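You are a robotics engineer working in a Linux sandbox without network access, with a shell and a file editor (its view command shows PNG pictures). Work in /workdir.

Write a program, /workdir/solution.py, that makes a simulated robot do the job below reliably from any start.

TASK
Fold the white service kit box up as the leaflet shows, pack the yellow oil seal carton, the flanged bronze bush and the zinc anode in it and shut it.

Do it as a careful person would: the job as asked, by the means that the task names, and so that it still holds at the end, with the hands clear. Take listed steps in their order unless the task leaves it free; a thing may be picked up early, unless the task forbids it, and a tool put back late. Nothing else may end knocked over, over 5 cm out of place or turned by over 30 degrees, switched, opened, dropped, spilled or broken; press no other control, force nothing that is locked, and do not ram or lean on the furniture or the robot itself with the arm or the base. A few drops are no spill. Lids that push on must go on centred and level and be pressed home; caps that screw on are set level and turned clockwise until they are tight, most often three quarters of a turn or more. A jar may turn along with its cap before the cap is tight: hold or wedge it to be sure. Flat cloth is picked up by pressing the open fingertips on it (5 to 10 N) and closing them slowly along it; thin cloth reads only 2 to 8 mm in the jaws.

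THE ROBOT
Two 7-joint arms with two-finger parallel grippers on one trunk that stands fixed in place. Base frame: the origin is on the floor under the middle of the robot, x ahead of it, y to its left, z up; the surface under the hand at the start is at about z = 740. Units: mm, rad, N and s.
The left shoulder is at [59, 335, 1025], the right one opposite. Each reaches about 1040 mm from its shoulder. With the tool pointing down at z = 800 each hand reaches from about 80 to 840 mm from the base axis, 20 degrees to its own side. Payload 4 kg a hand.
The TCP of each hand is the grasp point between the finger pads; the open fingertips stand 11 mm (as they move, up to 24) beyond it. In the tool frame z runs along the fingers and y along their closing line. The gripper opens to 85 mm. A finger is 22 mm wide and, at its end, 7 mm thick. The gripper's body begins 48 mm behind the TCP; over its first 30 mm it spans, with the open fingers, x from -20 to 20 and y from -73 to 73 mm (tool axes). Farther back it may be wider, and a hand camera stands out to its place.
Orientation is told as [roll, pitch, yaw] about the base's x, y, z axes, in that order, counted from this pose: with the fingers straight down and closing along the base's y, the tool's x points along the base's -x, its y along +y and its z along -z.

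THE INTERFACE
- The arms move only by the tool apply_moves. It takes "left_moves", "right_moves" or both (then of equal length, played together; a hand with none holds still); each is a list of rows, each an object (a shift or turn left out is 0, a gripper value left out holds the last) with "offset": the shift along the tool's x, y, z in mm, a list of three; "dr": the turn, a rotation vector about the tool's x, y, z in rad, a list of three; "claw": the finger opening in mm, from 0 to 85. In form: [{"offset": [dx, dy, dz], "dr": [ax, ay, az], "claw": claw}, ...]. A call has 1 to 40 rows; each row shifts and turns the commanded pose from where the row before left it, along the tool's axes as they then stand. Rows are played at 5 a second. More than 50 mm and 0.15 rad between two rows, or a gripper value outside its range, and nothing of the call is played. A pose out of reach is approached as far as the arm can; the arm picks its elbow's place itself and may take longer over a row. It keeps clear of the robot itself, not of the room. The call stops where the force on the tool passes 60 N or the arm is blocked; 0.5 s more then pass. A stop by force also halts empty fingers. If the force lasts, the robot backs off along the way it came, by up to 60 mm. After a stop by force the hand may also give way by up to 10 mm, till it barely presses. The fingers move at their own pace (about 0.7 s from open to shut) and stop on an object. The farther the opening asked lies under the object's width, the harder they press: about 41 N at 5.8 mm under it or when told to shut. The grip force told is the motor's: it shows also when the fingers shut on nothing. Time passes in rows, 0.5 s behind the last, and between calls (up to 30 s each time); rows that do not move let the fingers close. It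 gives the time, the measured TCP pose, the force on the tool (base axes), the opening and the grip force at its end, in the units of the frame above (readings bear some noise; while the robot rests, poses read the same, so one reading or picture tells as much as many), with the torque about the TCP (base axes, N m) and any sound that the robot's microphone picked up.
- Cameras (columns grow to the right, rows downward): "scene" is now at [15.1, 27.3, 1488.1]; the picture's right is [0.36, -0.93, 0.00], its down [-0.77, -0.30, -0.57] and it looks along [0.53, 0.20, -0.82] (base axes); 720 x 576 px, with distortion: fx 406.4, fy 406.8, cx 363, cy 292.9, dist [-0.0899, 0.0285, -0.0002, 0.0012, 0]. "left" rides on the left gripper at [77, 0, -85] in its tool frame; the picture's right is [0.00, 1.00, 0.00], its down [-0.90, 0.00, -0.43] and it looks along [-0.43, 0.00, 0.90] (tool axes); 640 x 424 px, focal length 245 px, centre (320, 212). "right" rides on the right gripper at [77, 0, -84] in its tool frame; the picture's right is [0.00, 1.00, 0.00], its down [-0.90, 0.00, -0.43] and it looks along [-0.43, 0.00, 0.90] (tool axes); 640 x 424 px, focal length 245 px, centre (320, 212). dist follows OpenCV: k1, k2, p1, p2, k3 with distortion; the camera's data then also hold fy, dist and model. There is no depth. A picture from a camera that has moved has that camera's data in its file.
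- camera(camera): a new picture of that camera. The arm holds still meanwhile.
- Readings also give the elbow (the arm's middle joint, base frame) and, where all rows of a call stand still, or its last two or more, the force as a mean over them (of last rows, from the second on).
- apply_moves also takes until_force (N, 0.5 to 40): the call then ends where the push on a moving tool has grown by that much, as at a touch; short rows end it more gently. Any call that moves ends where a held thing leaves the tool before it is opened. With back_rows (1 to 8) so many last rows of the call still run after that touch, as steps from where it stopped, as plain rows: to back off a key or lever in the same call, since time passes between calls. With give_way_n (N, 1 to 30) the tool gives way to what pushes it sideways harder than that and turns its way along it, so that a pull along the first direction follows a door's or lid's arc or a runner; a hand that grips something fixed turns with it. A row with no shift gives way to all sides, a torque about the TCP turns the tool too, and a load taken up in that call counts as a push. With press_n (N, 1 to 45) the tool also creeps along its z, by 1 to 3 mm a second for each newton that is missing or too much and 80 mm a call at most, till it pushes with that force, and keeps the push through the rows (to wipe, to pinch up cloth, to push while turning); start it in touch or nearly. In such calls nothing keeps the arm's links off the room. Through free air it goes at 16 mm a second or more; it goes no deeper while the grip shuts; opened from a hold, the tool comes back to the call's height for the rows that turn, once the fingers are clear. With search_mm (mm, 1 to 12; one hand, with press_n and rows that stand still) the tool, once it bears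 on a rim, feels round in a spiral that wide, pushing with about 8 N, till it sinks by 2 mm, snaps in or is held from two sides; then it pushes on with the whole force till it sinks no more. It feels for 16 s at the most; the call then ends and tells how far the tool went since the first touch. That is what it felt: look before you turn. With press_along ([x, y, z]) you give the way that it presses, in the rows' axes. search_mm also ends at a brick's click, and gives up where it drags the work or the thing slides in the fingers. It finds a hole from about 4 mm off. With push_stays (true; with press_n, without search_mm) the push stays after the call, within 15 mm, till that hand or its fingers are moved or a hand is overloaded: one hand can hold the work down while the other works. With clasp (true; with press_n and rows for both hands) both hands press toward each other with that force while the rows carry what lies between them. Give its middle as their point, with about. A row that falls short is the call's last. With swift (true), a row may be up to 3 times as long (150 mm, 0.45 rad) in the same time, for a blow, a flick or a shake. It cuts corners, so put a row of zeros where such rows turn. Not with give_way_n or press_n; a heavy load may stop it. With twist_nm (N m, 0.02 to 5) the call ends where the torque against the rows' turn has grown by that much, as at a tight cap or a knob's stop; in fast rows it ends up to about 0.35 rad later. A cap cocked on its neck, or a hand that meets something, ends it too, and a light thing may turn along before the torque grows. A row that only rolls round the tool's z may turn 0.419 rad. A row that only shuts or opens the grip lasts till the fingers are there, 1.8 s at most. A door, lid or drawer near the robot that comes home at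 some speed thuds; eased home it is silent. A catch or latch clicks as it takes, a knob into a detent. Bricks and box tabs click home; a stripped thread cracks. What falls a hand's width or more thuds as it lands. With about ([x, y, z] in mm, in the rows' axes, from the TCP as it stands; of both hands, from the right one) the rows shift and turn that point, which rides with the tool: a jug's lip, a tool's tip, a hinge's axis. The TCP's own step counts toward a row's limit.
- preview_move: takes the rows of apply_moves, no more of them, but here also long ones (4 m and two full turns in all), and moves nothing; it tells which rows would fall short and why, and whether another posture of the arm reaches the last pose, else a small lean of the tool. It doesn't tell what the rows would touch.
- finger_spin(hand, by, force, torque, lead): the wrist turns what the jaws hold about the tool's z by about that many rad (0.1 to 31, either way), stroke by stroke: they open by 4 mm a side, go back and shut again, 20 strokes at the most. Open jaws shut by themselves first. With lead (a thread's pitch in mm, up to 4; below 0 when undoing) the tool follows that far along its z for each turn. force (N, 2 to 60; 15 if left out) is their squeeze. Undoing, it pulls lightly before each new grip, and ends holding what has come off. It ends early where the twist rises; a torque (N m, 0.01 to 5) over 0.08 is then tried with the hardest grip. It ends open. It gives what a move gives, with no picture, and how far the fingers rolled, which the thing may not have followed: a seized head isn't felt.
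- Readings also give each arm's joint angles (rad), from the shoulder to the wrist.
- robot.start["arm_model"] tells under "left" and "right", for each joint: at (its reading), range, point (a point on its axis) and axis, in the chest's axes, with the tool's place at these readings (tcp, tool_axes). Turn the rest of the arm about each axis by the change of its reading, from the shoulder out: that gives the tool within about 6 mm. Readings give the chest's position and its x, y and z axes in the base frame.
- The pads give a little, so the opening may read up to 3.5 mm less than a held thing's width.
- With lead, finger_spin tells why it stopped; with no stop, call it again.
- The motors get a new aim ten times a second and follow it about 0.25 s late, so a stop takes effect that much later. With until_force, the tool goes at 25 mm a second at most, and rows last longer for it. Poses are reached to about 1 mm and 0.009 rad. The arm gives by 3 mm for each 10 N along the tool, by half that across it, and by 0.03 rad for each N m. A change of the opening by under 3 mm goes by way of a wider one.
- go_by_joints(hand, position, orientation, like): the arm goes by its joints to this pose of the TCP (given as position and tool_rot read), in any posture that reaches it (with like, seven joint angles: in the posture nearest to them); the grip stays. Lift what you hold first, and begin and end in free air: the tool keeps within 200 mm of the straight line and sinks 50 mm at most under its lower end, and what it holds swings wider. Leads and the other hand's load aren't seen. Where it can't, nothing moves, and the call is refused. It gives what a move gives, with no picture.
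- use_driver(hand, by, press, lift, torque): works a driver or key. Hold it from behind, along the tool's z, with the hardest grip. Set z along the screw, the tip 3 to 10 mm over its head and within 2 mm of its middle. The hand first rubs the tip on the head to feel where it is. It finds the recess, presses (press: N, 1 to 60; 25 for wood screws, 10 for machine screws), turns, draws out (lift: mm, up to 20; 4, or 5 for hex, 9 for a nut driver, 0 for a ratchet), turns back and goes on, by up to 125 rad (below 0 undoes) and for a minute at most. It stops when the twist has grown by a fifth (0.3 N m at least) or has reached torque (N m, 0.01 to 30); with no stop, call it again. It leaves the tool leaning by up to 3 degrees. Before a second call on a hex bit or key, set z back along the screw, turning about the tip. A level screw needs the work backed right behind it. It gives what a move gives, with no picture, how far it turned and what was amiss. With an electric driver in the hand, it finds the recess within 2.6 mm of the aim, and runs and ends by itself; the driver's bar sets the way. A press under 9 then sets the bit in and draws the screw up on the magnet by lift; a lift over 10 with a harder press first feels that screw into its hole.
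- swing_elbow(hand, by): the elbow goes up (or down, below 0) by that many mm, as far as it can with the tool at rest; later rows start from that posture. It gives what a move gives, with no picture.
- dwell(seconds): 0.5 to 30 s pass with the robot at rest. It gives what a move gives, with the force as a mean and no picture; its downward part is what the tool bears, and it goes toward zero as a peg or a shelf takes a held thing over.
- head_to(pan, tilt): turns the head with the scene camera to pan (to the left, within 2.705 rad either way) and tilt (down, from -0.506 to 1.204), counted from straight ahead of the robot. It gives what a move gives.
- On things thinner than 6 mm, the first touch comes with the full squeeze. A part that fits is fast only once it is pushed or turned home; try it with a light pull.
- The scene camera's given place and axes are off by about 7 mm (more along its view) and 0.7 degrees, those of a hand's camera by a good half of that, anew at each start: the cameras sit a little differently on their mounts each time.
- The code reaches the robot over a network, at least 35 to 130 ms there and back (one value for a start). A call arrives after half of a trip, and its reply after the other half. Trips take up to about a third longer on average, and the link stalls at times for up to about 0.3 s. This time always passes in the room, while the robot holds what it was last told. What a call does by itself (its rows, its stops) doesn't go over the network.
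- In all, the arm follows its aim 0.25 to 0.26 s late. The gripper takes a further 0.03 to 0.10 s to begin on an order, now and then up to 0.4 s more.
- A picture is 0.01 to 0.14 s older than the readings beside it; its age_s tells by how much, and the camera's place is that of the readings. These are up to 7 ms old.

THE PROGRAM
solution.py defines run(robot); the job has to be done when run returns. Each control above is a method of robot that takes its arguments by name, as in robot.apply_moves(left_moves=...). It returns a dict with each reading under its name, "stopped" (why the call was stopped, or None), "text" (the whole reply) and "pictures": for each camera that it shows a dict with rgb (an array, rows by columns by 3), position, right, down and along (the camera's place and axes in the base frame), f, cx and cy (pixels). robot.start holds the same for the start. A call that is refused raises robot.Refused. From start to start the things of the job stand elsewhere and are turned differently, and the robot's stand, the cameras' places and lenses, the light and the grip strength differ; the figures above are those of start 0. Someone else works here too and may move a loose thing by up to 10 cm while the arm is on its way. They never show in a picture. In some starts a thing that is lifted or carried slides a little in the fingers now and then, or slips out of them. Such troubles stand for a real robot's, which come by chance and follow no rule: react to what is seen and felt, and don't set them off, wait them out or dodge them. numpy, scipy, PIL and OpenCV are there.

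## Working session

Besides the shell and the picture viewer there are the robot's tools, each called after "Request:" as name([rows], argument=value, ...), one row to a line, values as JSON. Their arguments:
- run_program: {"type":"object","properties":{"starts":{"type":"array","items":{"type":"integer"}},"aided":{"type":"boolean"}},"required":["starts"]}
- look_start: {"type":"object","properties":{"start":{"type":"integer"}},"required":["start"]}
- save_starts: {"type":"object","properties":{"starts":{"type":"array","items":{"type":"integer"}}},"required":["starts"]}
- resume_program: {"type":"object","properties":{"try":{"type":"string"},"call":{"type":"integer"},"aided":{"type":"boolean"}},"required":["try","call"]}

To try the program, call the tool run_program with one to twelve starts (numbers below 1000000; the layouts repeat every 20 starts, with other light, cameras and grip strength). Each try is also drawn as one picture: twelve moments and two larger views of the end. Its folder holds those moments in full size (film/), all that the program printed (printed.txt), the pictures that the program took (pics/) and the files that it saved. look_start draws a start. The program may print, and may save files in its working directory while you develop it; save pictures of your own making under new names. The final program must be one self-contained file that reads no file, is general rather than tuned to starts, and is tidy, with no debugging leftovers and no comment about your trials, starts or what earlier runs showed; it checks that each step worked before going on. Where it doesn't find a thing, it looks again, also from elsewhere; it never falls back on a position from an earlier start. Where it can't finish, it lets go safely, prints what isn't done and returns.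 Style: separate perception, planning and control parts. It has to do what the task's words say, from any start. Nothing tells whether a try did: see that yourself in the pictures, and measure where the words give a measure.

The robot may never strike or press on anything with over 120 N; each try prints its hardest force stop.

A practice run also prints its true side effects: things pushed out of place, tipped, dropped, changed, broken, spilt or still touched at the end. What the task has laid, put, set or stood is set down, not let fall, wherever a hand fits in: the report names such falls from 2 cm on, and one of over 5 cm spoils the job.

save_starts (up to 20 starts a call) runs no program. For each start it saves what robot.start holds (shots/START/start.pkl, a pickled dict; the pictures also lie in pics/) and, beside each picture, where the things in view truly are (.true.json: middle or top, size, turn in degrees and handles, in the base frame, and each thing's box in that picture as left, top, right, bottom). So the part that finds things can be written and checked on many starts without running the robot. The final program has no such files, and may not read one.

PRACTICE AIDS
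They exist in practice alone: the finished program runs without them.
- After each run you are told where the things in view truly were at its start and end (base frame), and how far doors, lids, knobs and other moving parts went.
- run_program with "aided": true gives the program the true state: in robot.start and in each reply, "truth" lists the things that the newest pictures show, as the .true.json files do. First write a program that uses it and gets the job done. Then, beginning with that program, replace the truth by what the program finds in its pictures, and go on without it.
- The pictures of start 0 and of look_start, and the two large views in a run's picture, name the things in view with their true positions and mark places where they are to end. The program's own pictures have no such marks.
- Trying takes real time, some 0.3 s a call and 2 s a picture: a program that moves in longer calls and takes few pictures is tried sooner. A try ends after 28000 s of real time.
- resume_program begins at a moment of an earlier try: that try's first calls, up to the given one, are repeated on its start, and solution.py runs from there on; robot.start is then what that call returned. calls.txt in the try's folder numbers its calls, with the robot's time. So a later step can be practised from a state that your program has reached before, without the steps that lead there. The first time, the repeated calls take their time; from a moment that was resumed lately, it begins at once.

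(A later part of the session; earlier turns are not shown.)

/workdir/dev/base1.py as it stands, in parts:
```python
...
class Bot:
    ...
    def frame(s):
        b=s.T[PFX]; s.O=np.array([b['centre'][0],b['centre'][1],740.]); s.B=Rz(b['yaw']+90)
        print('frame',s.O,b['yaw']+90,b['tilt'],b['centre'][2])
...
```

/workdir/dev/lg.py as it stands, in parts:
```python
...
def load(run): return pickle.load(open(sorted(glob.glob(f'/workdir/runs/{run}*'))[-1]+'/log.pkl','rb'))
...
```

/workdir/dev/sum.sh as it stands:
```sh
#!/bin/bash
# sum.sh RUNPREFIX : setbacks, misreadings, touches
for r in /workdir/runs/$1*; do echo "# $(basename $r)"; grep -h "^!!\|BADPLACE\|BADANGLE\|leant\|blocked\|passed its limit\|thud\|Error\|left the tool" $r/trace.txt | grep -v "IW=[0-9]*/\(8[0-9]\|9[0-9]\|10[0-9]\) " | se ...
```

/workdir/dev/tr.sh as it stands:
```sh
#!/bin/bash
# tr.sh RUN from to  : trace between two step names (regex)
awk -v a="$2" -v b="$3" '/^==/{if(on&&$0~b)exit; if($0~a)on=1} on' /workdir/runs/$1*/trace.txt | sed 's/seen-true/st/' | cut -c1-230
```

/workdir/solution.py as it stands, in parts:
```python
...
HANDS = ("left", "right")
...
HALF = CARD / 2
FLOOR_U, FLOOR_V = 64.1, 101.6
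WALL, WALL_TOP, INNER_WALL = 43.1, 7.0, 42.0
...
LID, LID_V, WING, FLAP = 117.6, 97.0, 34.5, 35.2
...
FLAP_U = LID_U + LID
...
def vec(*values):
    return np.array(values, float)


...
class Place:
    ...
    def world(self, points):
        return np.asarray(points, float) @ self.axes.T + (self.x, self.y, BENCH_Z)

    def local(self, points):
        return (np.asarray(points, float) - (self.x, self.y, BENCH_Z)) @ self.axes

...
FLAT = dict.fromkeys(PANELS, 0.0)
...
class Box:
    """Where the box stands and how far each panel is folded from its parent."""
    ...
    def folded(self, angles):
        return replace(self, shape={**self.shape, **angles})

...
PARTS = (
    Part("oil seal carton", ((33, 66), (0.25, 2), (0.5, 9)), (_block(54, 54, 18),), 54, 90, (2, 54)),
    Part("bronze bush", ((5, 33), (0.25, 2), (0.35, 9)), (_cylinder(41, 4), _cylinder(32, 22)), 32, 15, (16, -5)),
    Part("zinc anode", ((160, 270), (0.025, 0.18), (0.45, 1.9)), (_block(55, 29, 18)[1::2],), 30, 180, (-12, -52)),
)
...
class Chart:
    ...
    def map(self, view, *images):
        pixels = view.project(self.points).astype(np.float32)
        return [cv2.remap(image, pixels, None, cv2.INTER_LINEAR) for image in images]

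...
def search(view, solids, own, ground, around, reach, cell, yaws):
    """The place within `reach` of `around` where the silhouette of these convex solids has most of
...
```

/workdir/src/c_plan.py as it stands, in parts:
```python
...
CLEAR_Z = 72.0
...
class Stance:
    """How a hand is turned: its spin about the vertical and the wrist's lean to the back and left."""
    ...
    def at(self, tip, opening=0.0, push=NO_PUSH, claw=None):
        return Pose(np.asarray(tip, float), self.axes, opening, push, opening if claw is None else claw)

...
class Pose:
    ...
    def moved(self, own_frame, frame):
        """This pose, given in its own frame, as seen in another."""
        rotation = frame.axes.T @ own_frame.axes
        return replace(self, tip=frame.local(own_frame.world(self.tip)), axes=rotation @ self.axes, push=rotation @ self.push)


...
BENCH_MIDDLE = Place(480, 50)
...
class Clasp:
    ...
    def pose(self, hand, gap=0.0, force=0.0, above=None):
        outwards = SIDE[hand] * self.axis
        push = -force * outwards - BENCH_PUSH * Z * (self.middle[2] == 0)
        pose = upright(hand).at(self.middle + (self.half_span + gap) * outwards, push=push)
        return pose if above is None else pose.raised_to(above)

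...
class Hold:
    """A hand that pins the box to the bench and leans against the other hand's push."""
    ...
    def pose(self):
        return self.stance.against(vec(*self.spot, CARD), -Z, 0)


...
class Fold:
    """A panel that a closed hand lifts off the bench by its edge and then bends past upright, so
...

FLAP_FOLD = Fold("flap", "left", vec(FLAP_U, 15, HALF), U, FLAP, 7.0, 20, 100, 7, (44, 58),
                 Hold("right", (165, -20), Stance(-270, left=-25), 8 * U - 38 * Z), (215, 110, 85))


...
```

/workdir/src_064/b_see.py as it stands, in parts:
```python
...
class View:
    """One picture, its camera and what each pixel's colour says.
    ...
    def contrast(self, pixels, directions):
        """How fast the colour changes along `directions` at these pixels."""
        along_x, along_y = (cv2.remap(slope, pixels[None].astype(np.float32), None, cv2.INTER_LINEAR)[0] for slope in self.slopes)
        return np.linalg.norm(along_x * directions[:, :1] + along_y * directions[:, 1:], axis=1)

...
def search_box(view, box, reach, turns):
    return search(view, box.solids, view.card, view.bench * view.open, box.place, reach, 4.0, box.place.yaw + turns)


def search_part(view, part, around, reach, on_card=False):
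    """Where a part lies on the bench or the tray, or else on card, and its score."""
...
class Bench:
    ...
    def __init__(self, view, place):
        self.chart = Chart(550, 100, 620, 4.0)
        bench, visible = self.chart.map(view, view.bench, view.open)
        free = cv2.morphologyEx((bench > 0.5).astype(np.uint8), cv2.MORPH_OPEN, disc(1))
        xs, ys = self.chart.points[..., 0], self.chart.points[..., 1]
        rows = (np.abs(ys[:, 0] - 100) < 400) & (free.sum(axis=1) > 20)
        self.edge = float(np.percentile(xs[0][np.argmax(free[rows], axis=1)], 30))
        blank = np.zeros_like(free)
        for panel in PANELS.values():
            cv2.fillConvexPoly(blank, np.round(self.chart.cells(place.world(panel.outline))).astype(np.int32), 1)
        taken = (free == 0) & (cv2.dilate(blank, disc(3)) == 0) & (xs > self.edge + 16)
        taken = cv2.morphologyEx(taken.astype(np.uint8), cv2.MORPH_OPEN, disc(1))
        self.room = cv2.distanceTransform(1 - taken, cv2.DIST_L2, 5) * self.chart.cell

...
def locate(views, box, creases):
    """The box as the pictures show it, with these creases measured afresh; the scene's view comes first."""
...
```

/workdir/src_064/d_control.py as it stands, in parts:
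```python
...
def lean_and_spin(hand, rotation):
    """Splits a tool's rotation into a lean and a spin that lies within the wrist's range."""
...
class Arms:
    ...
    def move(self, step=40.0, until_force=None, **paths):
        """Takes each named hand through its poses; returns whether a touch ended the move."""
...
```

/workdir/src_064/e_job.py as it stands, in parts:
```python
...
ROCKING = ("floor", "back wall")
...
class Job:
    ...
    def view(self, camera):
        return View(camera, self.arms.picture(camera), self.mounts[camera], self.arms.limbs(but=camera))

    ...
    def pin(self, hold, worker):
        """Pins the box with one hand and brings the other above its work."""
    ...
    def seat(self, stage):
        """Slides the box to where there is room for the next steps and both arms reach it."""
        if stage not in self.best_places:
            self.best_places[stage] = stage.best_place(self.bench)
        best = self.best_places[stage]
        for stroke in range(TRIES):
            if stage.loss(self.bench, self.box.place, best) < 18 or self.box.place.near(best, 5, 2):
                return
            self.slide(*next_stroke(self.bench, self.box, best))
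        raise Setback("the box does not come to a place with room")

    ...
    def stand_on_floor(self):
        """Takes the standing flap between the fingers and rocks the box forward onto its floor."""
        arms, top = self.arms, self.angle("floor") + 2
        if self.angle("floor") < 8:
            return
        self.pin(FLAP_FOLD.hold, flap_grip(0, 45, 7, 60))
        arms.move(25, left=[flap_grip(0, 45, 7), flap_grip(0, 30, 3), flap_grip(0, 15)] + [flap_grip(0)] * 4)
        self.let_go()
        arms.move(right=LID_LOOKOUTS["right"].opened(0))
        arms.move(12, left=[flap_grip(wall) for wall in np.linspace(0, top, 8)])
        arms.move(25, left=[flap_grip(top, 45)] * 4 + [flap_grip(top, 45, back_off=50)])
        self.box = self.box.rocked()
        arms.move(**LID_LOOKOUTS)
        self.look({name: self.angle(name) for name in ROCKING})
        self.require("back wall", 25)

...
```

Request:
run_program(starts=[6,8,11,12], aided=true)

```text
start 6: the program ran to its end; ended at 694 s after 361 calls; force stops 0; side effects: none; picture: runs/065_start6/film.png
truly, at the start (base frame, mm): white service kit box middle [417.0, 93.0, 741.0], turned -90.0 degrees; yellow oil seal carton middle [538.0, -120.0, 753.0], turned 86.0 degrees; white service kit box inside top [418.0, 93.0, 743.0], turned -90.0 degrees; flanged bronze bush middle [620.0, -126.0, 755.0], turned 86.0 degrees; zinc anode middle [700.0, -132.0, 753.0], turned 86.0 degrees; white service kit box left back ear middle [502.0, 215.0, 741.0], turned to 0.0 degrees (shut 90.0, open 0.0); white service kit box left lid wing middle [586.0, 205.0, 741.0], turned to 0.0 degrees (shut 90.0, open 0.0); white service kit box back wall middle [502.0, 92.0, 741.0], turned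 to -0.0 degrees (shut 90.0, open 0.0); white service kit box left side middle [417.0, 216.0, 741.0], turned to 0.0 degrees (shut 90.0, open 0.0); white service kit box lid middle [583.0, 92.0, 741.0], turned to -0.0 degrees (shut 90.0, open 0.0); white service kit box lid flap middle [659.0, 91.0, 741.0], turned to 0.0 degrees (shut 90.0, open 0.0); orange towel middle [680.0, -341.0, 761.0]; white service kit box left front ear middle [330.0, 217.0, 741.0], turned to -0.0 degrees (shut 90.0, open 0.0); white service kit box front wall middle [331.0, 94.0, 741.0], turned to -0.0 degrees (shut 90.0, open 0.0); white service kit box right back ear middle [501.0, -30.0, 741.0], turned to 0.0 degrees (shut 90.0, open 0.0); white service kit box right lid wing middle [585.0, -21.0, 741.0], turned to 0.0 degrees (shut 90.0, open 0.0)
truly, at the end (base frame, mm): white service kit box middle [416.0, 141.0, 741.0], turned -89.0 degrees; white service kit box inside top [418.0, 141.0, 743.0], turned -89.0 degrees; white service kit box right lid wing middle [423.0, 46.0, 768.0], turned to 96.9 degrees (shut 90.0, open 0.0); white service kit box right side middle [418.0, 39.0, 763.0], turned to 89.3 degrees (shut 90.0, open 0.0); white service kit box right back ear middle [479.0, 65.0, 763.0], turned to 89.3 degrees (shut 90.0, open 0.0); white service kit box left back ear middle [476.0, 219.0, 763.0], turned to 89.3 degrees (shut 90.0, open 0.0); white service kit box left lid wing middle [420.0, 236.0, 768.0], turned to 97.3 degrees (shut 90.0, open 0.0); white service kit box left side middle [415.0, 243.0, 763.0], turned to 90.0 degrees (shut 90.0, open 0.0); blue picking tray middle [620.0, -126.0, 745.0], turned 86.0 degrees; white service kit box lid middle [424.0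, 141.0, 783.0], turned to 93.8 degrees (shut 90.0, open 0.0); white service kit box back wall middle [482.0, 142.0, 763.0], turned to 87.1 degrees (shut 90.0, open 0.0); white service kit box wall top middle [355.0, 140.0, 785.0], turned to 89.4 degrees (shut 90.0, open 0.0); white service kit box lid flap middle [364.0, 140.0, 765.0], turned to 85.7 degrees (shut 90.0, open 0.0); white service kit box inner wall middle [359.0, 140.0, 764.0], turned to 89.7 degrees (shut 90.0, open 0.0); white service kit box front wall middle [352.0, 140.0, 763.0], turned to 89.3 degrees (shut 90.0, open 0.0); orange towel middle [680.0, -341.0, 761.0]
truly, parts that move: white service kit box left back ear turns from 90 (shut) to 0 (open) degrees: 0 at the start, -57.4 to 158.7 on the way, 89.3 at the end; white service kit box left lid wing turns from 90 (shut) to 0 (open) degrees: 0 at the start, 0 to 165.7 on the way, 97.3 at the end; white service kit box back wall turns from 90 (shut) to 0 (open) degrees: -0 at the start, -0.1 to 90.6 on the way, 87.1 at the end; white service kit box left side turns from 90 (shut) to 0 (open) degrees: 0 at the start, 0 to 154.2 on the way, 90 at the end; white service kit box lid turns from 90 (shut) to 0 (open) degrees: -0 at the start, -0.2 to 93.8 on the way, 93.8 at the end; white service kit box lid flap turns from 90 (shut) to 0 (open) degrees: 0 at the start, 0 to 112.2 on the way, 85.7 at the end; white service kit box left front ear turns from 90 (shut) to 0 (open) degrees: -0 at the start, -57.4 to 158.8 on the way, 89.5 at the end; white service kit box front wall turns from 90 (shut) to 0 (open) degrees: -0 at the start, -0 to 90.6 on the way, 89.3 at the end
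The box is folded, packed and shut.
361 calls BW=87 lid=94 flap=86

start 8: the program ran to its end; ended at 674 s after 346 calls; force stops 0; side effects: none; picture: runs/065_start8/film.png
truly, at the start (base frame, mm): white service kit box middle [449.0, 151.0, 741.0], turned -91.0 degrees; yellow oil seal carton middle [484.0, -127.0, 753.0], turned -95.0 degrees; white service kit box inside top [450.0, 151.0, 743.0], turned -91.0 degrees; flanged bronze bush middle [402.0, -119.0, 755.0], turned -95.0 degrees; zinc anode middle [323.0, -112.0, 753.0], turned -95.0 degrees; orange towel middle [630.0, -391.0, 761.0]; white service kit box back wall middle [534.0, 149.0, 741.0], turned to -0.0 degrees (shut 90.0, open 0.0); white service kit box lid middle [615.0, 147.0, 741.0], turned to -0.0 degrees (shut 90.0, open 0.0); white service kit box left back ear middle [537.0, 271.0, 741.0], turned to 0.0 degrees (shut 90.0, open 0.0); white service kit box left side middle [452.0, 274.0, 741.0], turned to 0.0 degrees (shut 90.0, open 0.0); white service kit box left lid wing middle [620.0, 259.0, 741.0], turned to 0.0 degrees (shut 90.0, open 0.0); white service kit box right back ear middle [531.0, 26.0, 741.0], turned to 0.0 degrees (shut 90.0, open 0.0); white service kit box front wall middle [363.0, 153.0, 741.0], turned to -0.0 degrees (shut 90.0, open 0.0); white service kit box right side middle [446.0, 28.0, 741.0], turned to 0.0 degrees (shut 90.0, open 0.0); white service kit box right lid wing middle [615.0, 34.0, 741.0], turned to 0.0 degrees (shut 90.0, open 0.0); white service kit box lid flap middle [691.0, 145.0, 741.0], turned to 0.0 degrees (shut 90.0, open 0.0)
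truly, at the end (base frame, mm): white service kit box middle [446.0, 150.0, 741.0], turned -91.0 degrees; white service kit box inside top [448.0, 150.0, 743.0], turned -91.0 degrees; white service kit box right lid wing middle [449.0, 55.0, 768.0], turned to 97.6 degrees (shut 90.0, open 0.0); white service kit box right side middle [445.0, 48.0, 763.0], turned to 89.2 degrees (shut 90.0, open 0.0); white service kit box right back ear middle [506.0, 72.0, 763.0], turned to 89.3 degrees (shut 90.0, open 0.0); blue picking tray middle [403.0, -119.0, 745.0], turned -95.0 degrees; white service kit box left back ear middle [508.0, 227.0, 763.0], turned to 89.3 degrees (shut 90.0, open 0.0); white service kit box left lid wing middle [452.0, 245.0, 768.0], turned to 97.8 degrees (shut 90.0, open 0.0); white service kit box left side middle [448.0, 252.0, 763.0], turned to 89.2 degrees (shut 90.0, open 0.0); white service kit box lid middle [453.0, 150.0, 784.0], turned to 93.7 degrees (shut 90.0, open 0.0); white service kit box back wall middle [511.0, 149.0, 763.0], turned to 87.1 degrees (shut 90.0, open 0.0); white service kit box wall top middle [385.0, 151.0, 784.0], turned to 90.7 degrees (shut 90.0, open 0.0); white service kit box lid flap middle [393.0, 151.0, 766.0], turned to 85.8 degrees (shut 90.0, open 0.0); white service kit box inner wall middle [389.0, 151.0, 763.0], turned to 88.3 degrees (shut 90.0, open 0.0); white service kit box front wall middle [382.0, 151.0, 763.0], turned to 89.3 degrees (shut 90.0, open 0.0); orange towel middle [630.0, -391.0, 761.0]
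truly, parts that move: white service kit box back wall turns from 90 (shut) to 0 (open) degrees: -0 at the start, -0 to 90.6 on the way, 87.1 at the end; white service kit box lid turns from 90 (shut) to 0 (open) degrees: -0 at the start, -0.1 to 93.7 on the way, 93.7 at the end; white service kit box left back ear turns from 90 (shut) to 0 (open) degrees: 0 at the start, -49.8 to 159.6 on the way, 89.3 at the end; white service kit box left side turns from 90 (shut) to 0 (open) degrees: 0 at the start, 0 to 152.1 on the way, 89.2 at the end; white service kit box left lid wing turns from 90 (shut) to 0 (open) degrees: 0 at the start, 0 to 166.7 on the way, 97.8 at the end; white service kit box right back ear turns from 90 (shut) to 0 (open) degrees: 0 at the start, -36.9 to 157.7 on the way, 89.3 at the end; white service kit box front wall turns from 90 (shut) to 0 (open) degrees: -0 at the start, -0 to 90.7 on the way, 89.3 at the end; white service kit box right side turns from 90 (shut) to 0 (open) degrees: 0 at the start, 0 to 148.8 on the way, 89.2 at the end
The box is folded, packed and shut.
346 calls BW=87 lid=94 flap=86

start 11: the program ran to its end; ended at 710 s after 374 calls; force stops 0; side effects: none; picture: runs/065_start11/film.png
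truly, at the start (base frame, mm): white service kit box middle [425.0, 158.0, 741.0], turned -117.0 degrees; yellow oil seal carton middle [482.0, -124.0, 753.0], turned -61.0 degrees; white service kit box inside top [426.0, 157.0, 743.0], turned -117.0 degrees; flanged bronze bush middle [410.0, -163.0, 755.0], turned -61.0 degrees; zinc anode middle [340.0, -202.0, 753.0], turned -61.0 degrees; white service kit box back wall middle [501.0, 119.0, 741.0], turned to -0.0 degrees (shut 90.0, open 0.0); blue picking tray middle [410.0, -163.0, 745.0], turned -61.0 degrees; white service kit box front wall middle [348.0, 197.0, 741.0], turned to -0.0 degrees (shut 90.0, open 0.0); white service kit box wall top middle [326.0, 208.0, 741.0], turned to -0.0 degrees (shut 90.0, open 0.0); white service kit box left side middle [480.0, 268.0, 741.0], turned to 0.0 degrees (shut 90.0, open 0.0); white service kit box right side middle [369.0, 48.0, 741.0], turned to 0.0 degrees (shut 90.0, open 0.0); white service kit box inner wall middle [304.0, 219.0, 741.0], turned to 0.0 degrees (shut 90.0, open 0.0); white service kit box left back ear middle [556.0, 229.0, 741.0], turned to 0.0 degrees (shut 90.0, open 0.0); white service kit box left front ear middle [402.0, 307.0, 741.0], turned to -0.0 degrees (shut 90.0, open 0.0); white service kit box right back ear middle [445.0, 10.0, 741.0], turned to 0.0 degrees (shut 90.0, open 0.0); white service kit box right front ear middle [291.0, 88.0, 741.0], turned to -0.0 degrees (shut 90.0, open 0.0)
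truly, at the end (base frame, mm): white service kit box inside top [392.0, 127.0, 743.0], turned -89.0 degrees; white service kit box right lid wing middle [395.0, 32.0, 767.0], turned to 96.5 degrees (shut 90.0, open 0.0); white service kit box right side middle [391.0, 26.0, 763.0], turned to 91.6 degrees (shut 90.0, open 0.0); blue picking tray middle [410.0, -163.0, 745.0], turned -61.0 degrees; white service kit box right back ear middle [452.0, 51.0, 762.0], turned to 89.4 degrees (shut 90.0, open 0.0); white service kit box left lid wing middle [393.0, 222.0, 767.0], turned to 96.8 degrees (shut 90.0, open 0.0); white service kit box left side middle [389.0, 228.0, 763.0], turned to 91.5 degrees (shut 90.0, open 0.0); white service kit box lid middle [397.0, 127.0, 783.0], turned to 94.1 degrees (shut 90.0, open 0.0); white service kit box back wall middle [455.0, 128.0, 763.0], turned to 87.2 degrees (shut 90.0, open 0.0); white service kit box wall top middle [329.0, 126.0, 785.0], turned to 90.6 degrees (shut 90.0, open 0.0); white service kit box lid flap middle [337.0, 126.0, 765.0], turned to 85.4 degrees (shut 90.0, open 0.0); white service kit box inner wall middle [333.0, 126.0, 763.0], turned to 88.5 degrees (shut 90.0, open 0.0); white service kit box front wall middle [325.0, 126.0, 763.0], turned to 89.3 degrees (shut 90.0, open 0.0); leaflet middle [811.0, -16.0, 873.0], turned -105.0 degrees; orange towel middle [630.0, -391.0, 761.0]
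truly, parts that move: white service kit box back wall turns from 90 (shut) to 0 (open) degrees: -0 at the start, -0.1 to 90.6 on the way, 87.2 at the end; white service kit box front wall turns from 90 (shut) to 0 (open) degrees: -0 at the start, -0 to 90.6 on the way, 89.3 at the end; white service kit box wall top turns from 90 (shut) to 0 (open) degrees: -0 at the start, -0 to 98.9 on the way, 90.6 at the end; white service kit box left side turns from 90 (shut) to 0 (open) degrees: 0 at the start, -0.1 to 150.8 on the way, 91.5 at the end; white service kit box right side turns from 90 (shut) to 0 (open) degrees: 0 at the start, 0 to 156.7 on the way, 91.6 at the end; white service kit box inner wall turns from 90 (shut) to 0 (open) degrees: 0 at the start, 0 to 109 on the way, 88.5 at the end; white service kit box left back ear turns from 90 (shut) to 0 (open) degrees: 0 at the start, -44.9 to 156.8 on the way, 89.4 at the end; white service kit box left front ear turns from 90 (shut) to 0 (open) degrees: -0 at the start, -44.9 to 157.4 on the way, 89.6 at the end
The box is folded, packed and shut.
374 calls BW=87 lid=94 flap=85

start 12: the program ran to its end; ended at 684 s after 373 calls; force stops 0; side effects: none; picture: runs/065_start12/film.png
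truly, at the start (base frame, mm): white service kit box middle [449.0, 223.0, 741.0], turned -118.0 degrees; yellow oil seal carton middle [570.0, -69.0, 753.0], turned -96.0 degrees; white service kit box inside top [450.0, 222.0, 743.0], turned -118.0 degrees; flanged bronze bush middle [488.0, -60.0, 755.0], turned -96.0 degrees; zinc anode middle [409.0, -51.0, 753.0], turned -96.0 degrees; white service kit box left back ear middle [582.0, 291.0, 741.0], turned to 0.0 degrees (shut 90.0, open 0.0); white service kit box left side middle [507.0, 332.0, 741.0], turned to 0.0 degrees (shut 90.0, open 0.0); white service kit box left lid wing middle [651.0, 243.0, 741.0], turned to 0.0 degrees (shut 90.0, open 0.0); white service kit box back wall middle [524.0, 183.0, 741.0], turned to -0.0 degrees (shut 90.0, open 0.0); white service kit box left front ear middle [429.0, 373.0, 741.0], turned to -0.0 degrees (shut 90.0, open 0.0); white service kit box lid middle [595.0, 145.0, 741.0], turned to -0.0 degrees (shut 90.0, open 0.0); white service kit box front wall middle [373.0, 264.0, 741.0], turned to -0.0 degrees (shut 90.0, open 0.0); white service kit box wall top middle [351.0, 275.0, 741.0], turned to -0.0 degrees (shut 90.0, open 0.0); white service kit box inner wall middle [330.0, 287.0, 741.0], turned to 0.0 degrees (shut 90.0, open 0.0); blue picking tray middle [488.0, -60.0, 745.0], turned -96.0 degrees; white service kit box lid flap middle [662.0, 109.0, 741.0], turned to 0.0 degrees (shut 90.0, open 0.0)
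truly, at the end (base frame, mm): white service kit box inside top [396.0, 189.0, 743.0], turned -89.0 degrees; blue picking tray middle [488.0, -60.0, 745.0], turned -96.0 degrees; white service kit box right lid wing middle [402.0, 94.0, 767.0], turned to 96.1 degrees (shut 90.0, open 0.0); white service kit box right side middle [397.0, 88.0, 763.0], turned to 91.5 degrees (shut 90.0, open 0.0); white service kit box right back ear middle [457.0, 114.0, 762.0], turned to 89.4 degrees (shut 90.0, open 0.0); white service kit box left lid wing middle [398.0, 284.0, 767.0], turned to 97.2 degrees (shut 90.0, open 0.0); white service kit box left side middle [393.0, 290.0, 763.0], turned to 91.6 degrees (shut 90.0, open 0.0); white service kit box lid middle [402.0, 189.0, 783.0], turned to 94.5 degrees (shut 90.0, open 0.0); white service kit box back wall middle [460.0, 190.0, 763.0], turned to 87.2 degrees (shut 90.0, open 0.0); white service kit box wall top middle [334.0, 188.0, 784.0], turned to 91.3 degrees (shut 90.0, open 0.0); white service kit box lid flap middle [342.0, 188.0, 764.0], turned to 84.9 degrees (shut 90.0, open 0.0); white service kit box inner wall middle [338.0, 188.0, 763.0], turned to 87.9 degrees (shut 90.0, open 0.0); white service kit box front wall middle [330.0, 188.0, 763.0], turned to 89.3 degrees (shut 90.0, open 0.0); orange towel middle [680.0, -291.0, 761.0]
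truly, parts that move: white service kit box left back ear turns from 90 (shut) to 0 (open) degrees: 0 at the start, -55.1 to 158.1 on the way, 89.4 at the end; white service kit box left side turns from 90 (shut) to 0 (open) degrees: 0 at the start, 0 to 153.6 on the way, 91.6 at the end; white service kit box left lid wing turns from 90 (shut) to 0 (open) degrees: 0 at the start, 0 to 165.6 on the way, 97.2 at the end; white service kit box back wall turns from 90 (shut) to 0 (open) degrees: -0 at the start, -0 to 90.6 on the way, 87.2 at the end; white service kit box left front ear turns from 90 (shut) to 0 (open) degrees: -0 at the start, -55.2 to 158.5 on the way, 89.6 at the end; white service kit box lid turns from 90 (shut) to 0 (open) degrees: -0 at the start, -0.1 to 94.5 on the way, 94.5 at the end; white service kit box front wall turns from 90 (shut) to 0 (open) degrees: -0 at the start, -0 to 90.6 on the way, 89.3 at the end; white service kit box wall top turns from 90 (shut) to 0 (open) degrees: -0 at the start, -0 to 97.8 on the way, 91.3 at the end
The box is folded, packed and shut.
373 calls BW=87 lid=94 flap=85
```

```bash
cd /workdir; dev/sum.sh 065
```

```text
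# 065_start11
155 317s roll_front:1656 |r [-52 -18 9] e[2 2 0] P[1 0 0] w26 stopped in row 9 (right hand): the held thing left the tool IW=56 box(425,141,-1)
   st 597 [ 0.7 -0.2  0.8]  BW=42/42 lid=-6/0 flap=68/59 BADANGLE
365 689s tuck_flap:1832 |l [-32 16 50] e[1 1 14] P[-1 0 1] w46 stopped in row 5 (left hand): the held thing left the tool lid=90 flap=88
!! The box is folded, packed and shut.
# 065_start12
153 306s roll_front:1653 |r [-46 -21 25] e[1 0 6] P[1 0 -4] w40 stopped in row 29 (right hand): the held thing left the tool FW=91 WT=98 IW=23 RS=91 RFE=93
   st 67 [-72.4   4.7  -3.3] BADPLACE floor=74/0 BW=13/43 BADANGLE
   st 534 [ 1.2 -0.   0.4]  BW=44/43 lid=-3/-0 flap=74/61 BADANGLE
364 665s tuck_flap:1832 |l [-33 15 50] e[0 0 14] P[0 -1 0] w46 stopped in row 5 (left hand): the held thing left the tool lid=91 flap=88
!! The box is folded, packed and shut.
# 065_start6
155 314s squeeze_front:1662 |r [-50 -20 19] e[10 0 9] P[3 1 -8] w31 stopped in row 13 (right hand): the held thing left the tool IW=58
   st 386 [-4.  -0.2 -0.1] BADPLACE flap=60/65 
   st 161 [-63.2  -1.4   0.5] BADPLACE floor=27/0 BW=25/42 BADANGLE
352 675s tuck_flap:1832 |l [-33 14 51] e[0 -1 15] P[1 0 -1] w46 stopped in row 5 (left hand): the held thing left the tool BW=87 lid=89 flap=90 box(416,141,1)
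!! The box is folded, packed and shut.
# 065_start8
   st 325 [ 0.5 -0.8  0.2]  FW=34/27 WT=35/44 BADANGLE
141 296s roll_front:1656 |r [-54 -20 13] e[0 0 4] P[0 0 1] w25 stopped in row 8 (right hand): the held thing left the tool IW=55
337 654s tuck_flap:1832 |l [-32 14 53] e[0 -1 17] P[1 -1 0] w46 stopped in row 3 (left hand): the held thing left the tool BW=86 lid=86 flap=91
!! The box is folded, packed and shut.
```

```bash
cd /workdir; for s in 6 8 11 12; do echo "# $s"; grep -h "fold_back_wall:171[679]\|stand_on_floor:17\(29\|32\|33\)\|floor=[0-9-]*/" runs/065_start$s/trace.txt | cut -c1-130; done; dev/tr.sh 065_start6 "fold in the flap" "stand the" | tail -12 | cut -c1-150
```

```text
# 6
186 377s fold_back_wall:1716 |r [70 -15 132] e[0 2 6] P[1 -2 -8] w0 BW=86 FW=91 floor=86
187 382s fold_back_wall:1717 |l [84 10 8] e[9 -2 21] P[-5 -1 -35] w0 |r [70 -15 132] e[0 2 6] P[1 -1 -8] w0 
189 387s fold_back_wall:1719 |r [40 -215 159] e[0 0 -1] P[1 0 0] w0 BW=42 floor=42
   st 436 [ 0.1 -0.5 -0.6]  floor=41/42 
275 536s stand_on_floor:1729 |l [229 20 15] e[3 0 1] P[-9 1 0] w2 flap=92
279 545s stand_on_floor:1732 |l [179 19 124] e[1 -1 1] P[0 1 0] w2 flap=63 floor=0
280 547s stand_on_floor:1733 |l [166 20 171] e[0 0 0] P[0 -1 0] w45 
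   st 614 [-0.7 -0.4 -0.3]  floor=-1/0 BW=42/42 
   st 161 [-63.2  -1.4   0.5] BADPLACE floor=27/0 BW=25/42 BADANGLE
# 8
171 354s fold_back_wall:1716 |r [71 -15 131] e[1 2 6] P[2 1 -9] w0 BW=87 floor=87
172 359s fold_back_wall:1717 |l [84 9 8] e[9 -2 21] P[-5 1 -35] w0 |r [71 -15 131] e[1 2 6] P[3 0 -9] w0 
174 364s fold_back_wall:1719 |r [42 -214 158] e[2 1 -2] P[0 -1 1] w0 BW=42 floor=42
   st 412 [-1.   0.8  0.1]  floor=42/42 
260 515s stand_on_floor:1729 |l [224 19 15] e[0 -1 1] P[1 0 -3] w3 flap=89
264 525s stand_on_floor:1732 |l [176 19 127] e[0 -1 1] P[0 0 0] w3 flap=62 floor=0
265 526s stand_on_floor:1733 |l [161 20 174] e[-1 0 0] P[0 -1 1] w45 flap=60
   st 619 [0.9 0.6 0.6]  floor=-0/0 BW=43/43 
   st 625 [0.9 0.6 0.7]  floor=-0/0 BW=43/43 
# 11
199 389s fold_back_wall:1716 |r [70 -17 131] e[0 0 6] P[1 -1 -8] w0 BW=87 floor=87
200 394s fold_back_wall:1717 |l [83 10 8] e[7 -3 20] P[-3 -1 -36] w0 |r [70 -17 131] e[0 0 6] P[1 -1 -7] w0 
202 398s fold_back_wall:1719 |r [38 -212 161] e[-2 3 1] P[0 -1 0] w0 BW=42 floor=42
   st 407 [-0.5 -0.5  0.3]  floor=42/42 
288 552s stand_on_floor:1729 |l [224 22 14] e[-1 2 -1] P[1 -1 -1] w3 flap=90
292 562s stand_on_floor:1732 |l [177 19 123] e[1 -1 -1] P[1 0 0] w3 floor=0 flap=62 box(395,126,-1)
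293 564s stand_on_floor:1733 |l [164 21 173] e[1 1 0] P[1 0 1] w45 flap=59
   st 601 [ 0.4 -0.3  0.7]  floor=-0/0 BW=42/42 
   st 603 [ 0.4 -0.3  0.7]  floor=-0/0 BW=42/42 
# 12
198 381s fold_back_wall:1716 |r [70 -16 131] e[0 2 6] P[2 -1 -6] w0 BW=86 floor=86
199 385s fold_back_wall:1717 |l [82 11 8] e[7 -2 20] P[-4 -1 -35] w0 |r [70 -16 131] e[0 2 6] P[2 -1 -7] w0 
201 390s fold_back_wall:1719 |r [41 -215 160] e[1 0 0] P[0 0 1] w0 BW=42 floor=42
   st 413 [-0.9 -0.  -0.1]  floor=42/42 
287 534s stand_on_floor:1729 |l [225 20 15] e[1 0 1] P[-2 0 -3] w3 flap=90
291 543s stand_on_floor:1732 |l [176 20 126] e[1 0 0] P[1 0 1] w3 flap=62 floor=0 box(398,188,0)
292 545s stand_on_floor:1733 |l [162 20 175] e[0 0 1] P[0 0 0] w45 
   st 564 [ 0.8 -0.1  0.3]  floor=-0/0 BW=43/43 
   st 67 [-72.4   4.7  -3.3] BADPLACE floor=74/0 BW=13/43 BADANGLE
256 494s bear_down:1473 |r [165 -20 7] e[3 10 31] P[8 1 -40] w0 
   st 397 [-2.2 -0.8  0.2]   
260 497s lift_edge:1570 |l [280 15 12] e[0 0 0] P[0 0 0] w0 
261 500s wedge:1565 |l [273 15 0] e[14 2 9] P[-21 -1 -3] w0 
262 505s lift_edge:1574 |l [240 15 36] e[5 1 6] P[-4 -1 -7] w0 flap=89
263 507s lift_edge:1575 |l [215 109 85] e[0 -1 0] P[-1 -1 1] w0 flap=43
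   st 400 [-2.8 -0.4  0. ]  flap=40/43 
267 513s fold:1589 |l [275 16 13] e[0 1 1] P[1 0 -1] w0 
268 518s fold:1590 |l [231 13 25] e[2 -1 1] P[-4 -1 0] w0 flap=111
269 524s fold:1591 |l [230 14 25] e[2 -1 1] P[-4 1 0] w0 |r [166 -20 7] e[3 10 31] P[7 0 -39] w0 
270 527s fold:1592 |l [215 109 86] e[0 -1 1] P[1 0 0] w0 flap=65
   st 386 [-4.  -0.2 -0.1] BADPLACE flap=60/65 
```

```bash
cd /workdir; dev/build.sh final; python3 - <<'EOF'
import ast, re, collections
src = open('solution.py').read()
tree = ast.parse(src)
defs = []
for n in ast.walk(tree):
    if isinstance(n, (ast.FunctionDef, ast.ClassDef)): defs.append(n.name)
for n in tree.body:
    if isinstance(n, ast.Assign):
        for t in n.targets:
            defs += [x.id for x in ast.walk(t) if isinstance(x, ast.Name)]
    if isinstance(n, (ast.Import, ast.ImportFrom)): defs += [(a.asname or a.name).split('.')[0] for a in n.names]
print('unused:', [d for d in set(defs) if len(re.findall(r'\b' + d + r'\b', src)) < 2 and not d.startswith('__')])
for f in ast.walk(tree):
    if isinstance(f, ast.FunctionDef):
        loads = {x.id for x in ast.walk(f) if isinstance(x, ast.Name) and isinstance(x.ctx, ast.Load)}
        stores = {x.id for x in ast.walk(f) if isinstance(x, ast.Name) and isinstance(x.ctx, ast.Store)} | {a.arg for a in f.args.args}
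        u = stores - loads - {'_', 'self'}
        if u: print(f.name, u)
print('longest', max(map(len, src.split('\n'))), sum(len(l) > 125 for l in src.split('\n')))
print([l for l in src.split('\n') if re.search(r'open\(|pickle|truth|debug|trial|start \d', l)])
EOF
sed -n '/# ---- The back wall ----/,/^def lid_push/p' src/c_plan.py; sed -n '/    def steps/,/    def attempt/p' src/e_job.py
```

```text
1900 solution.py
unused: []
__init__ {'visible'}
seat {'stroke'}
longest 138 14
[]
# ---- The back wall ----

BACK_WALL_HOLD = Hold("left", (83, 10), Stance(180, 36, 8), -5 * U - 36 * Z)


def tray_push(angle, force=0.0, gap=0.0):
    """The fingertips against the front wall while the floor stands at `angle` to the bench."""
    along, normal = swung(-U, angle)
    point = vec(FLOOR_U, -15, HALF) + (2 * FLOOR_U + HALF + gap) * along + 24 * normal
    return upright("right").at(point - 11 * U, push=-force * along)


def tray_paths(start):
    """The way that folds the floor up square to the back wall, the way that eases it back and the way off it."""
    fold = [tray_push(start)] + [tray_push(angle, 10) for angle in np.linspace(start, 87, 18)]
    ease = [tray_push(angle, 5) for angle in np.linspace(87, 54, 6)]
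    off = tray_push(54, gap=15)
    return fold, ease, [off, off.raised_to(160), parked("right", z=160)]


# ---- The lid ----

RIDGE_STANCE = Stance(-15, -15, -20)
BLOCKER = Stance(-180, 6, -25)
ROUND_THE_BOX = [Stance(-15, 0, -8).at((-70, -175, 110)), Stance(-90).at((0, -195, 120)), Stance(-180, 6, -8).at((95, -165, 110))]
LID_LOOKOUTS = {"left": Stance(270).at((80, 200, 190), 85), "right": Stance(-180).at((50, -205, 140), 85)}


def on_lid(wall, lid, distance):
    """A point on the lid's outer face and its inward normal."""
    along, normal = swung(U, wall + lid)
    return vec(FLOOR_U, 0, HALF) + WALL * swung(U, wall)[0] + distance * along - HALF * normal, normal


def flap_grip(wall, opening=0.0, pull=0.0, back_off=0.0):
    """The fingers round the standing flap while the back wall stands at `wall` to the bench."""
    point, normal = on_lid(wall, 0, LID + pull)
    stance = Stance(270, back=-np.interp(wall, [15, 80], [0, 35]))
    return stance.at(point + HALF * normal + 20 * V + stance.axes @ Z * (13 + back_off), opening)


def lid_push(wall, lid, inset, opening, tilt=0.0, force=1.5):
    def steps(self):
        def folding(name, stage, fold, *creases):
            return Step(name, stage, (*creases, fold.panel), partial(self.fold, fold))

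        return [Step("find the blank", None, (), self.survey),
                *(folding(f"fold up the {hand} side", WALL_STAGE, side_fold(hand)) for hand in ("right", "left")),
                *(Step(f"fold in the {hand} ears", WALL_STAGE, (f"{hand} side", f"{hand} back ear", f"{hand} front ear"),
                       partial(self.fold_ears, hand)) for hand in HANDS),
                Step("roll the front wall over and lock it", WALL_STAGE, FRONT, self.lock_front),
                Step("fold up the back wall", LID_STAGE, ROCKING, self.fold_back_wall),
                *(folding(f"fold in the {hand} wing", LID_STAGE, wing_fold(hand), *ROCKING) for hand in ("right", "left")),
                folding("fold in the flap", LID_STAGE, FLAP_FOLD, *ROCKING),
                Step("stand the box on its floor", LID_STAGE, ROCKING, self.stand_on_floor),
                *(Step(f"pack the {part.name}", PACK_STAGE, (), partial(self.pack, part)) for part in PARTS),
                Step("check the contents", PACK_STAGE, (), self.check_contents),
                Step("shut the box", PACK_STAGE, TOP, self.shut)]

    def attempt(self, step):
```

```bash
cd /workdir; sed -i 's/bench, visible = self.chart.map(view, view.bench, view.open)/(bench,) = self.chart.map(view, view.bench)/' src/b_see.py; sed -i 's/for stroke in range(TRIES):/for _ in range(TRIES):/' src/e_job.py; awk 'length>124{print FILENAME":"FNR": "$0}' src/*.py
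```

```text
src/b_see.py:78:         along_x, along_y = (cv2.remap(slope, pixels[None].astype(np.float32), None, cv2.INTER_LINEAR)[0] for slope in self.slopes)
src/b_see.py:260:         strength = np.max([view.contrast(pixels + shift * across, across) - 0.5 * view.contrast(pixels + shift * across, along)
src/b_see.py:363:         doubts = {name: doubt if name in creases else 2.0 for name, angle in start.shape.items() if angle > 5 or name in creases}
src/c_plan.py:61:         return replace(self, tip=frame.local(own_frame.world(self.tip)), axes=rotation @ self.axes, push=rotation @ self.push)
src/c_plan.py:135:         return (np.interp(room, [0, 1, 10, 30], [-150, -30, 0, 6]) + np.interp(support, [-80, -15, 0, 20], [-300, -40, 0, 4])
src/c_plan.py:156:                   {"left": [(286, 15), (177, 150), (-100, 15)], "right": [(177, -150), (177, -70), (2, 58), (-146, -184)]}, 10)
src/c_plan.py:228:     turning_spots = [(box.place.x, box.place.y)] + [(goal.x + dx, goal.y + dy) for dx in range(-60, 91, 30) for dy in range(-90, 121, 30)]
src/c_plan.py:317:     return Fold(f"{hand} side", hand, vec(0, s * FLOOR_V, HALF), s * V, WALL, 3.6, 16, 153, 13, (78, 88), hold, (0, 162 * s, CLEAR_Z))
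src/c_plan.py:323:     return Fold(f"{hand} wing", hand, vec(177, s * LID_V, HALF), s * V, WING, 4.2, 16, 162, 7, (88, 96), hold, (177, 150 * s, CLEAR_Z))
src/c_plan.py:471: ROUND_THE_BOX = [Stance(-15, 0, -8).at((-70, -175, 110)), Stance(-90).at((0, -195, 120)), Stance(-180, 6, -8).at((95, -165, 110))]
src/c_plan.py:503:     stages = [(66, 24, 3, 1), (66, 32, 6, 3), (66, 40, 9, 5), (66, 46, 10, 7), (70, 45, 10, 7), (74, 44, 10, 7), (78, 43, 10, 7)]
src/d_control.py:88:                 legs[hand] = (last[hand][0], position, lean_and_spin(hand, last[hand][1]), lean_and_spin(hand, rotation), claw)
src/d_control.py:158:         self.reading = self.robot.go_by_joints(hand=hand, position=position.tolist(), orientation=orientation.tolist(), like=joints)
src/e_job.py:84:             score, place = max(search_part(view, part, around, reach), search_part(view, part, self.box.place, 100, on_card=True),
src/e_job.py:191:             arms.move(step, **{hand: [clasp.pose(hand, *grip).moved(place, arms.place) for place, *grip in stages] for hand in HANDS})
```

```bash
cd /workdir; python3 - <<'EOF'
def sub(path, old, new):
    s = open(path).read()
    assert s.count(old) == 1, (path, old, s.count(old))
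    open(path, 'w').write(s.replace(old, new))
b, c, d, e = 'src/b_see.py', 'src/c_plan.py', 'src/d_control.py', 'src/e_job.py'
sub(b, '''        along_x, along_y = (cv2.remap(slope, pixels[None].astype(np.float32), None, cv2.INTER_LINEAR)[0] for slope in self.slopes)
''', '''        grid = pixels[None].astype(np.float32)
        along_x, along_y = (cv2.remap(slope, grid, None, cv2.INTER_LINEAR)[0] for slope in self.slopes)
''')
sub(b, '''        strength = np.max([view.contrast(pixels + shift * across, across) - 0.5 * view.contrast(pixels + shift * across, along)
                           for shift in (-1, 0, 1)], axis=0)
''', '''        strength = np.max([view.contrast(line, across) - 0.5 * view.contrast(line, along)
                           for line in (pixels - across, pixels, pixels + across)], axis=0)
''')
sub(b, '''        doubts = {name: doubt if name in creases else 2.0 for name, angle in start.shape.items() if angle > 5 or name in creases}
''', '''        doubts = {name: doubt if name in creases else 2.0
                  for name, angle in start.shape.items() if angle > 5 or name in creases}
''')
sub(c, '''        return replace(self, tip=frame.local(own_frame.world(self.tip)), axes=rotation @ self.axes, push=rotation @ self.push)
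''', '''        tip = frame.local(own_frame.world(self.tip))
        return replace(self, tip=tip, axes=rotation @ self.axes, push=rotation @ self.push)
''')
sub(c, '''[-150, -30, 0, 6]) + np.interp(support''', '''[-150, -30, 0, 6])
                + np.interp(support''')
sub(c, '''(-100, 15)], "right": [(177, -150)''', '''(-100, 15)],
                   "right": [(177, -150)''')
sub(c, '''    turning_spots = [(box.place.x, box.place.y)] + [(goal.x''', '''    turning_spots = [(box.place.x, box.place.y)]
    turning_spots += [(goal.x''')
sub(c, '''    return Fold(f"{hand} side", hand, vec(0, s * FLOOR_V, HALF), s * V, WALL, 3.6, 16, 153, 13, (78, 88), hold, (0, 162 * s, CLEAR_Z))
''', '''    return Fold(f"{hand} side", hand, hinge=vec(0, s * FLOOR_V, HALF), out=s * V, depth=WALL, stiffness=3.6, edge_push=16,
                overbend=153, last_push=13, rest=(78, 88), hold=hold, viewpoint=(0, 162 * s, CLEAR_Z))
''')
sub(c, '''    return Fold(f"{hand} wing", hand, vec(177, s * LID_V, HALF), s * V, WING, 4.2, 16, 162, 7, (88, 96), hold, (177, 150 * s, CLEAR_Z))
''', '''    return Fold(f"{hand} wing", hand, hinge=vec(177, s * LID_V, HALF), out=s * V, depth=WING, stiffness=4.2, edge_push=16,
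                overbend=162, last_push=7, rest=(88, 96), hold=hold, viewpoint=(177, 150 * s, CLEAR_Z))
''')
sub(c, '''FLAP_FOLD = Fold("flap", "left", vec(FLAP_U, 15, HALF), U, FLAP, 7.0, 20, 100, 7, (44, 58),
                 Hold("right", (165, -20), Stance(-270, left=-25), 8 * U - 38 * Z), (215, 110, 85))
''', '''FLAP_HOLD = Hold("right", (165, -20), Stance(-270, left=-25), 8 * U - 38 * Z)
FLAP_FOLD = Fold("flap", "left", hinge=vec(FLAP_U, 15, HALF), out=U, depth=FLAP, stiffness=7.0, edge_push=20,
                 overbend=100, last_push=7, rest=(44, 58), hold=FLAP_HOLD, viewpoint=(215, 110, 85))
''')
sub(e, 'self.pin(FLAP_FOLD.hold,', 'self.pin(FLAP_HOLD,')
sub(c, '''at((0, -195, 120)), Stance(-180, 6, -8)''', '''at((0, -195, 120)),
                 Stance(-180, 6, -8)''')
sub(c, '''(66, 46, 10, 7), (70, 45''', '''(66, 46, 10, 7),
              (70, 45''')
sub(d, '''                legs[hand] = (last[hand][0], position, lean_and_spin(hand, last[hand][1]), lean_and_spin(hand, rotation), claw)
''', '''                start, start_rotation = last[hand]
                legs[hand] = start, position, lean_and_spin(hand, start_rotation), lean_and_spin(hand, rotation), claw
''')
sub(d, '''position=position.tolist(), orientation=orientation.tolist(), like=joints)''', '''position=position.tolist(),
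                                               orientation=orientation.tolist(), like=joints)''')
sub(e, '''            score, place = max(search_part(view, part, around, reach), search_part(view, part, self.box.place, 100, on_card=True),
                               key=lambda found: found[0])
''', '''            outside = search_part(view, part, around, reach)
            inside = search_part(view, part, self.box.place, 100, on_card=True)
            score, place = max(outside, inside, key=lambda found: found[0])
''')
sub(e, '''            arms.move(step, **{hand: [clasp.pose(hand, *grip).moved(place, arms.place) for place, *grip in stages] for hand in HANDS})
''', '''            arms.move(step, **{hand: [clasp.pose(hand, *grip).moved(place, arms.place) for place, *grip in stages]
                               for hand in HANDS})
''')
EOF
dev/build.sh final; awk 'length>124' solution.py | wc -l
cat > /tmp/t.py <<'EOF'
import pickle, glob
exec(open('/workdir/solution.py').read())
st = pickle.load(open(sorted(glob.glob('/workdir/shots/*/start.pkl'))[0], 'rb'))
for fill in (0, 255, (90, 120, 95)):
    views = []
    for cam in ('scene', 'left', 'right'):
        p = dict(st['pictures'][cam]); p['rgb'] = np.zeros_like(p['rgb']) + np.array(fill, np.uint8)
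        views.append(View(cam, p, np.zeros(6), np.array([[0, 0, 2000, 10.0]])))
    box = Box(BENCH_MIDDLE, FLAT).folded({'floor': 42})
    print(fill, locate(views, box, ROCKING)[1], search_box(views[0], box, 350, np.arange(-180, 180, 40))[0], [search_part(views[2], p, BENCH_MIDDLE, 130)[0] for p in PARTS])
EOF
python3 /tmp/t.py
```

```text
1915 solution.py
0
0 0 0.0 [0.0, 0.0, 0.0]
255 0 0.0 [0.0, 0.0, 0.0]
(90, 120, 95) 0 0.0 [0.0, 0.0, 0.0]
```

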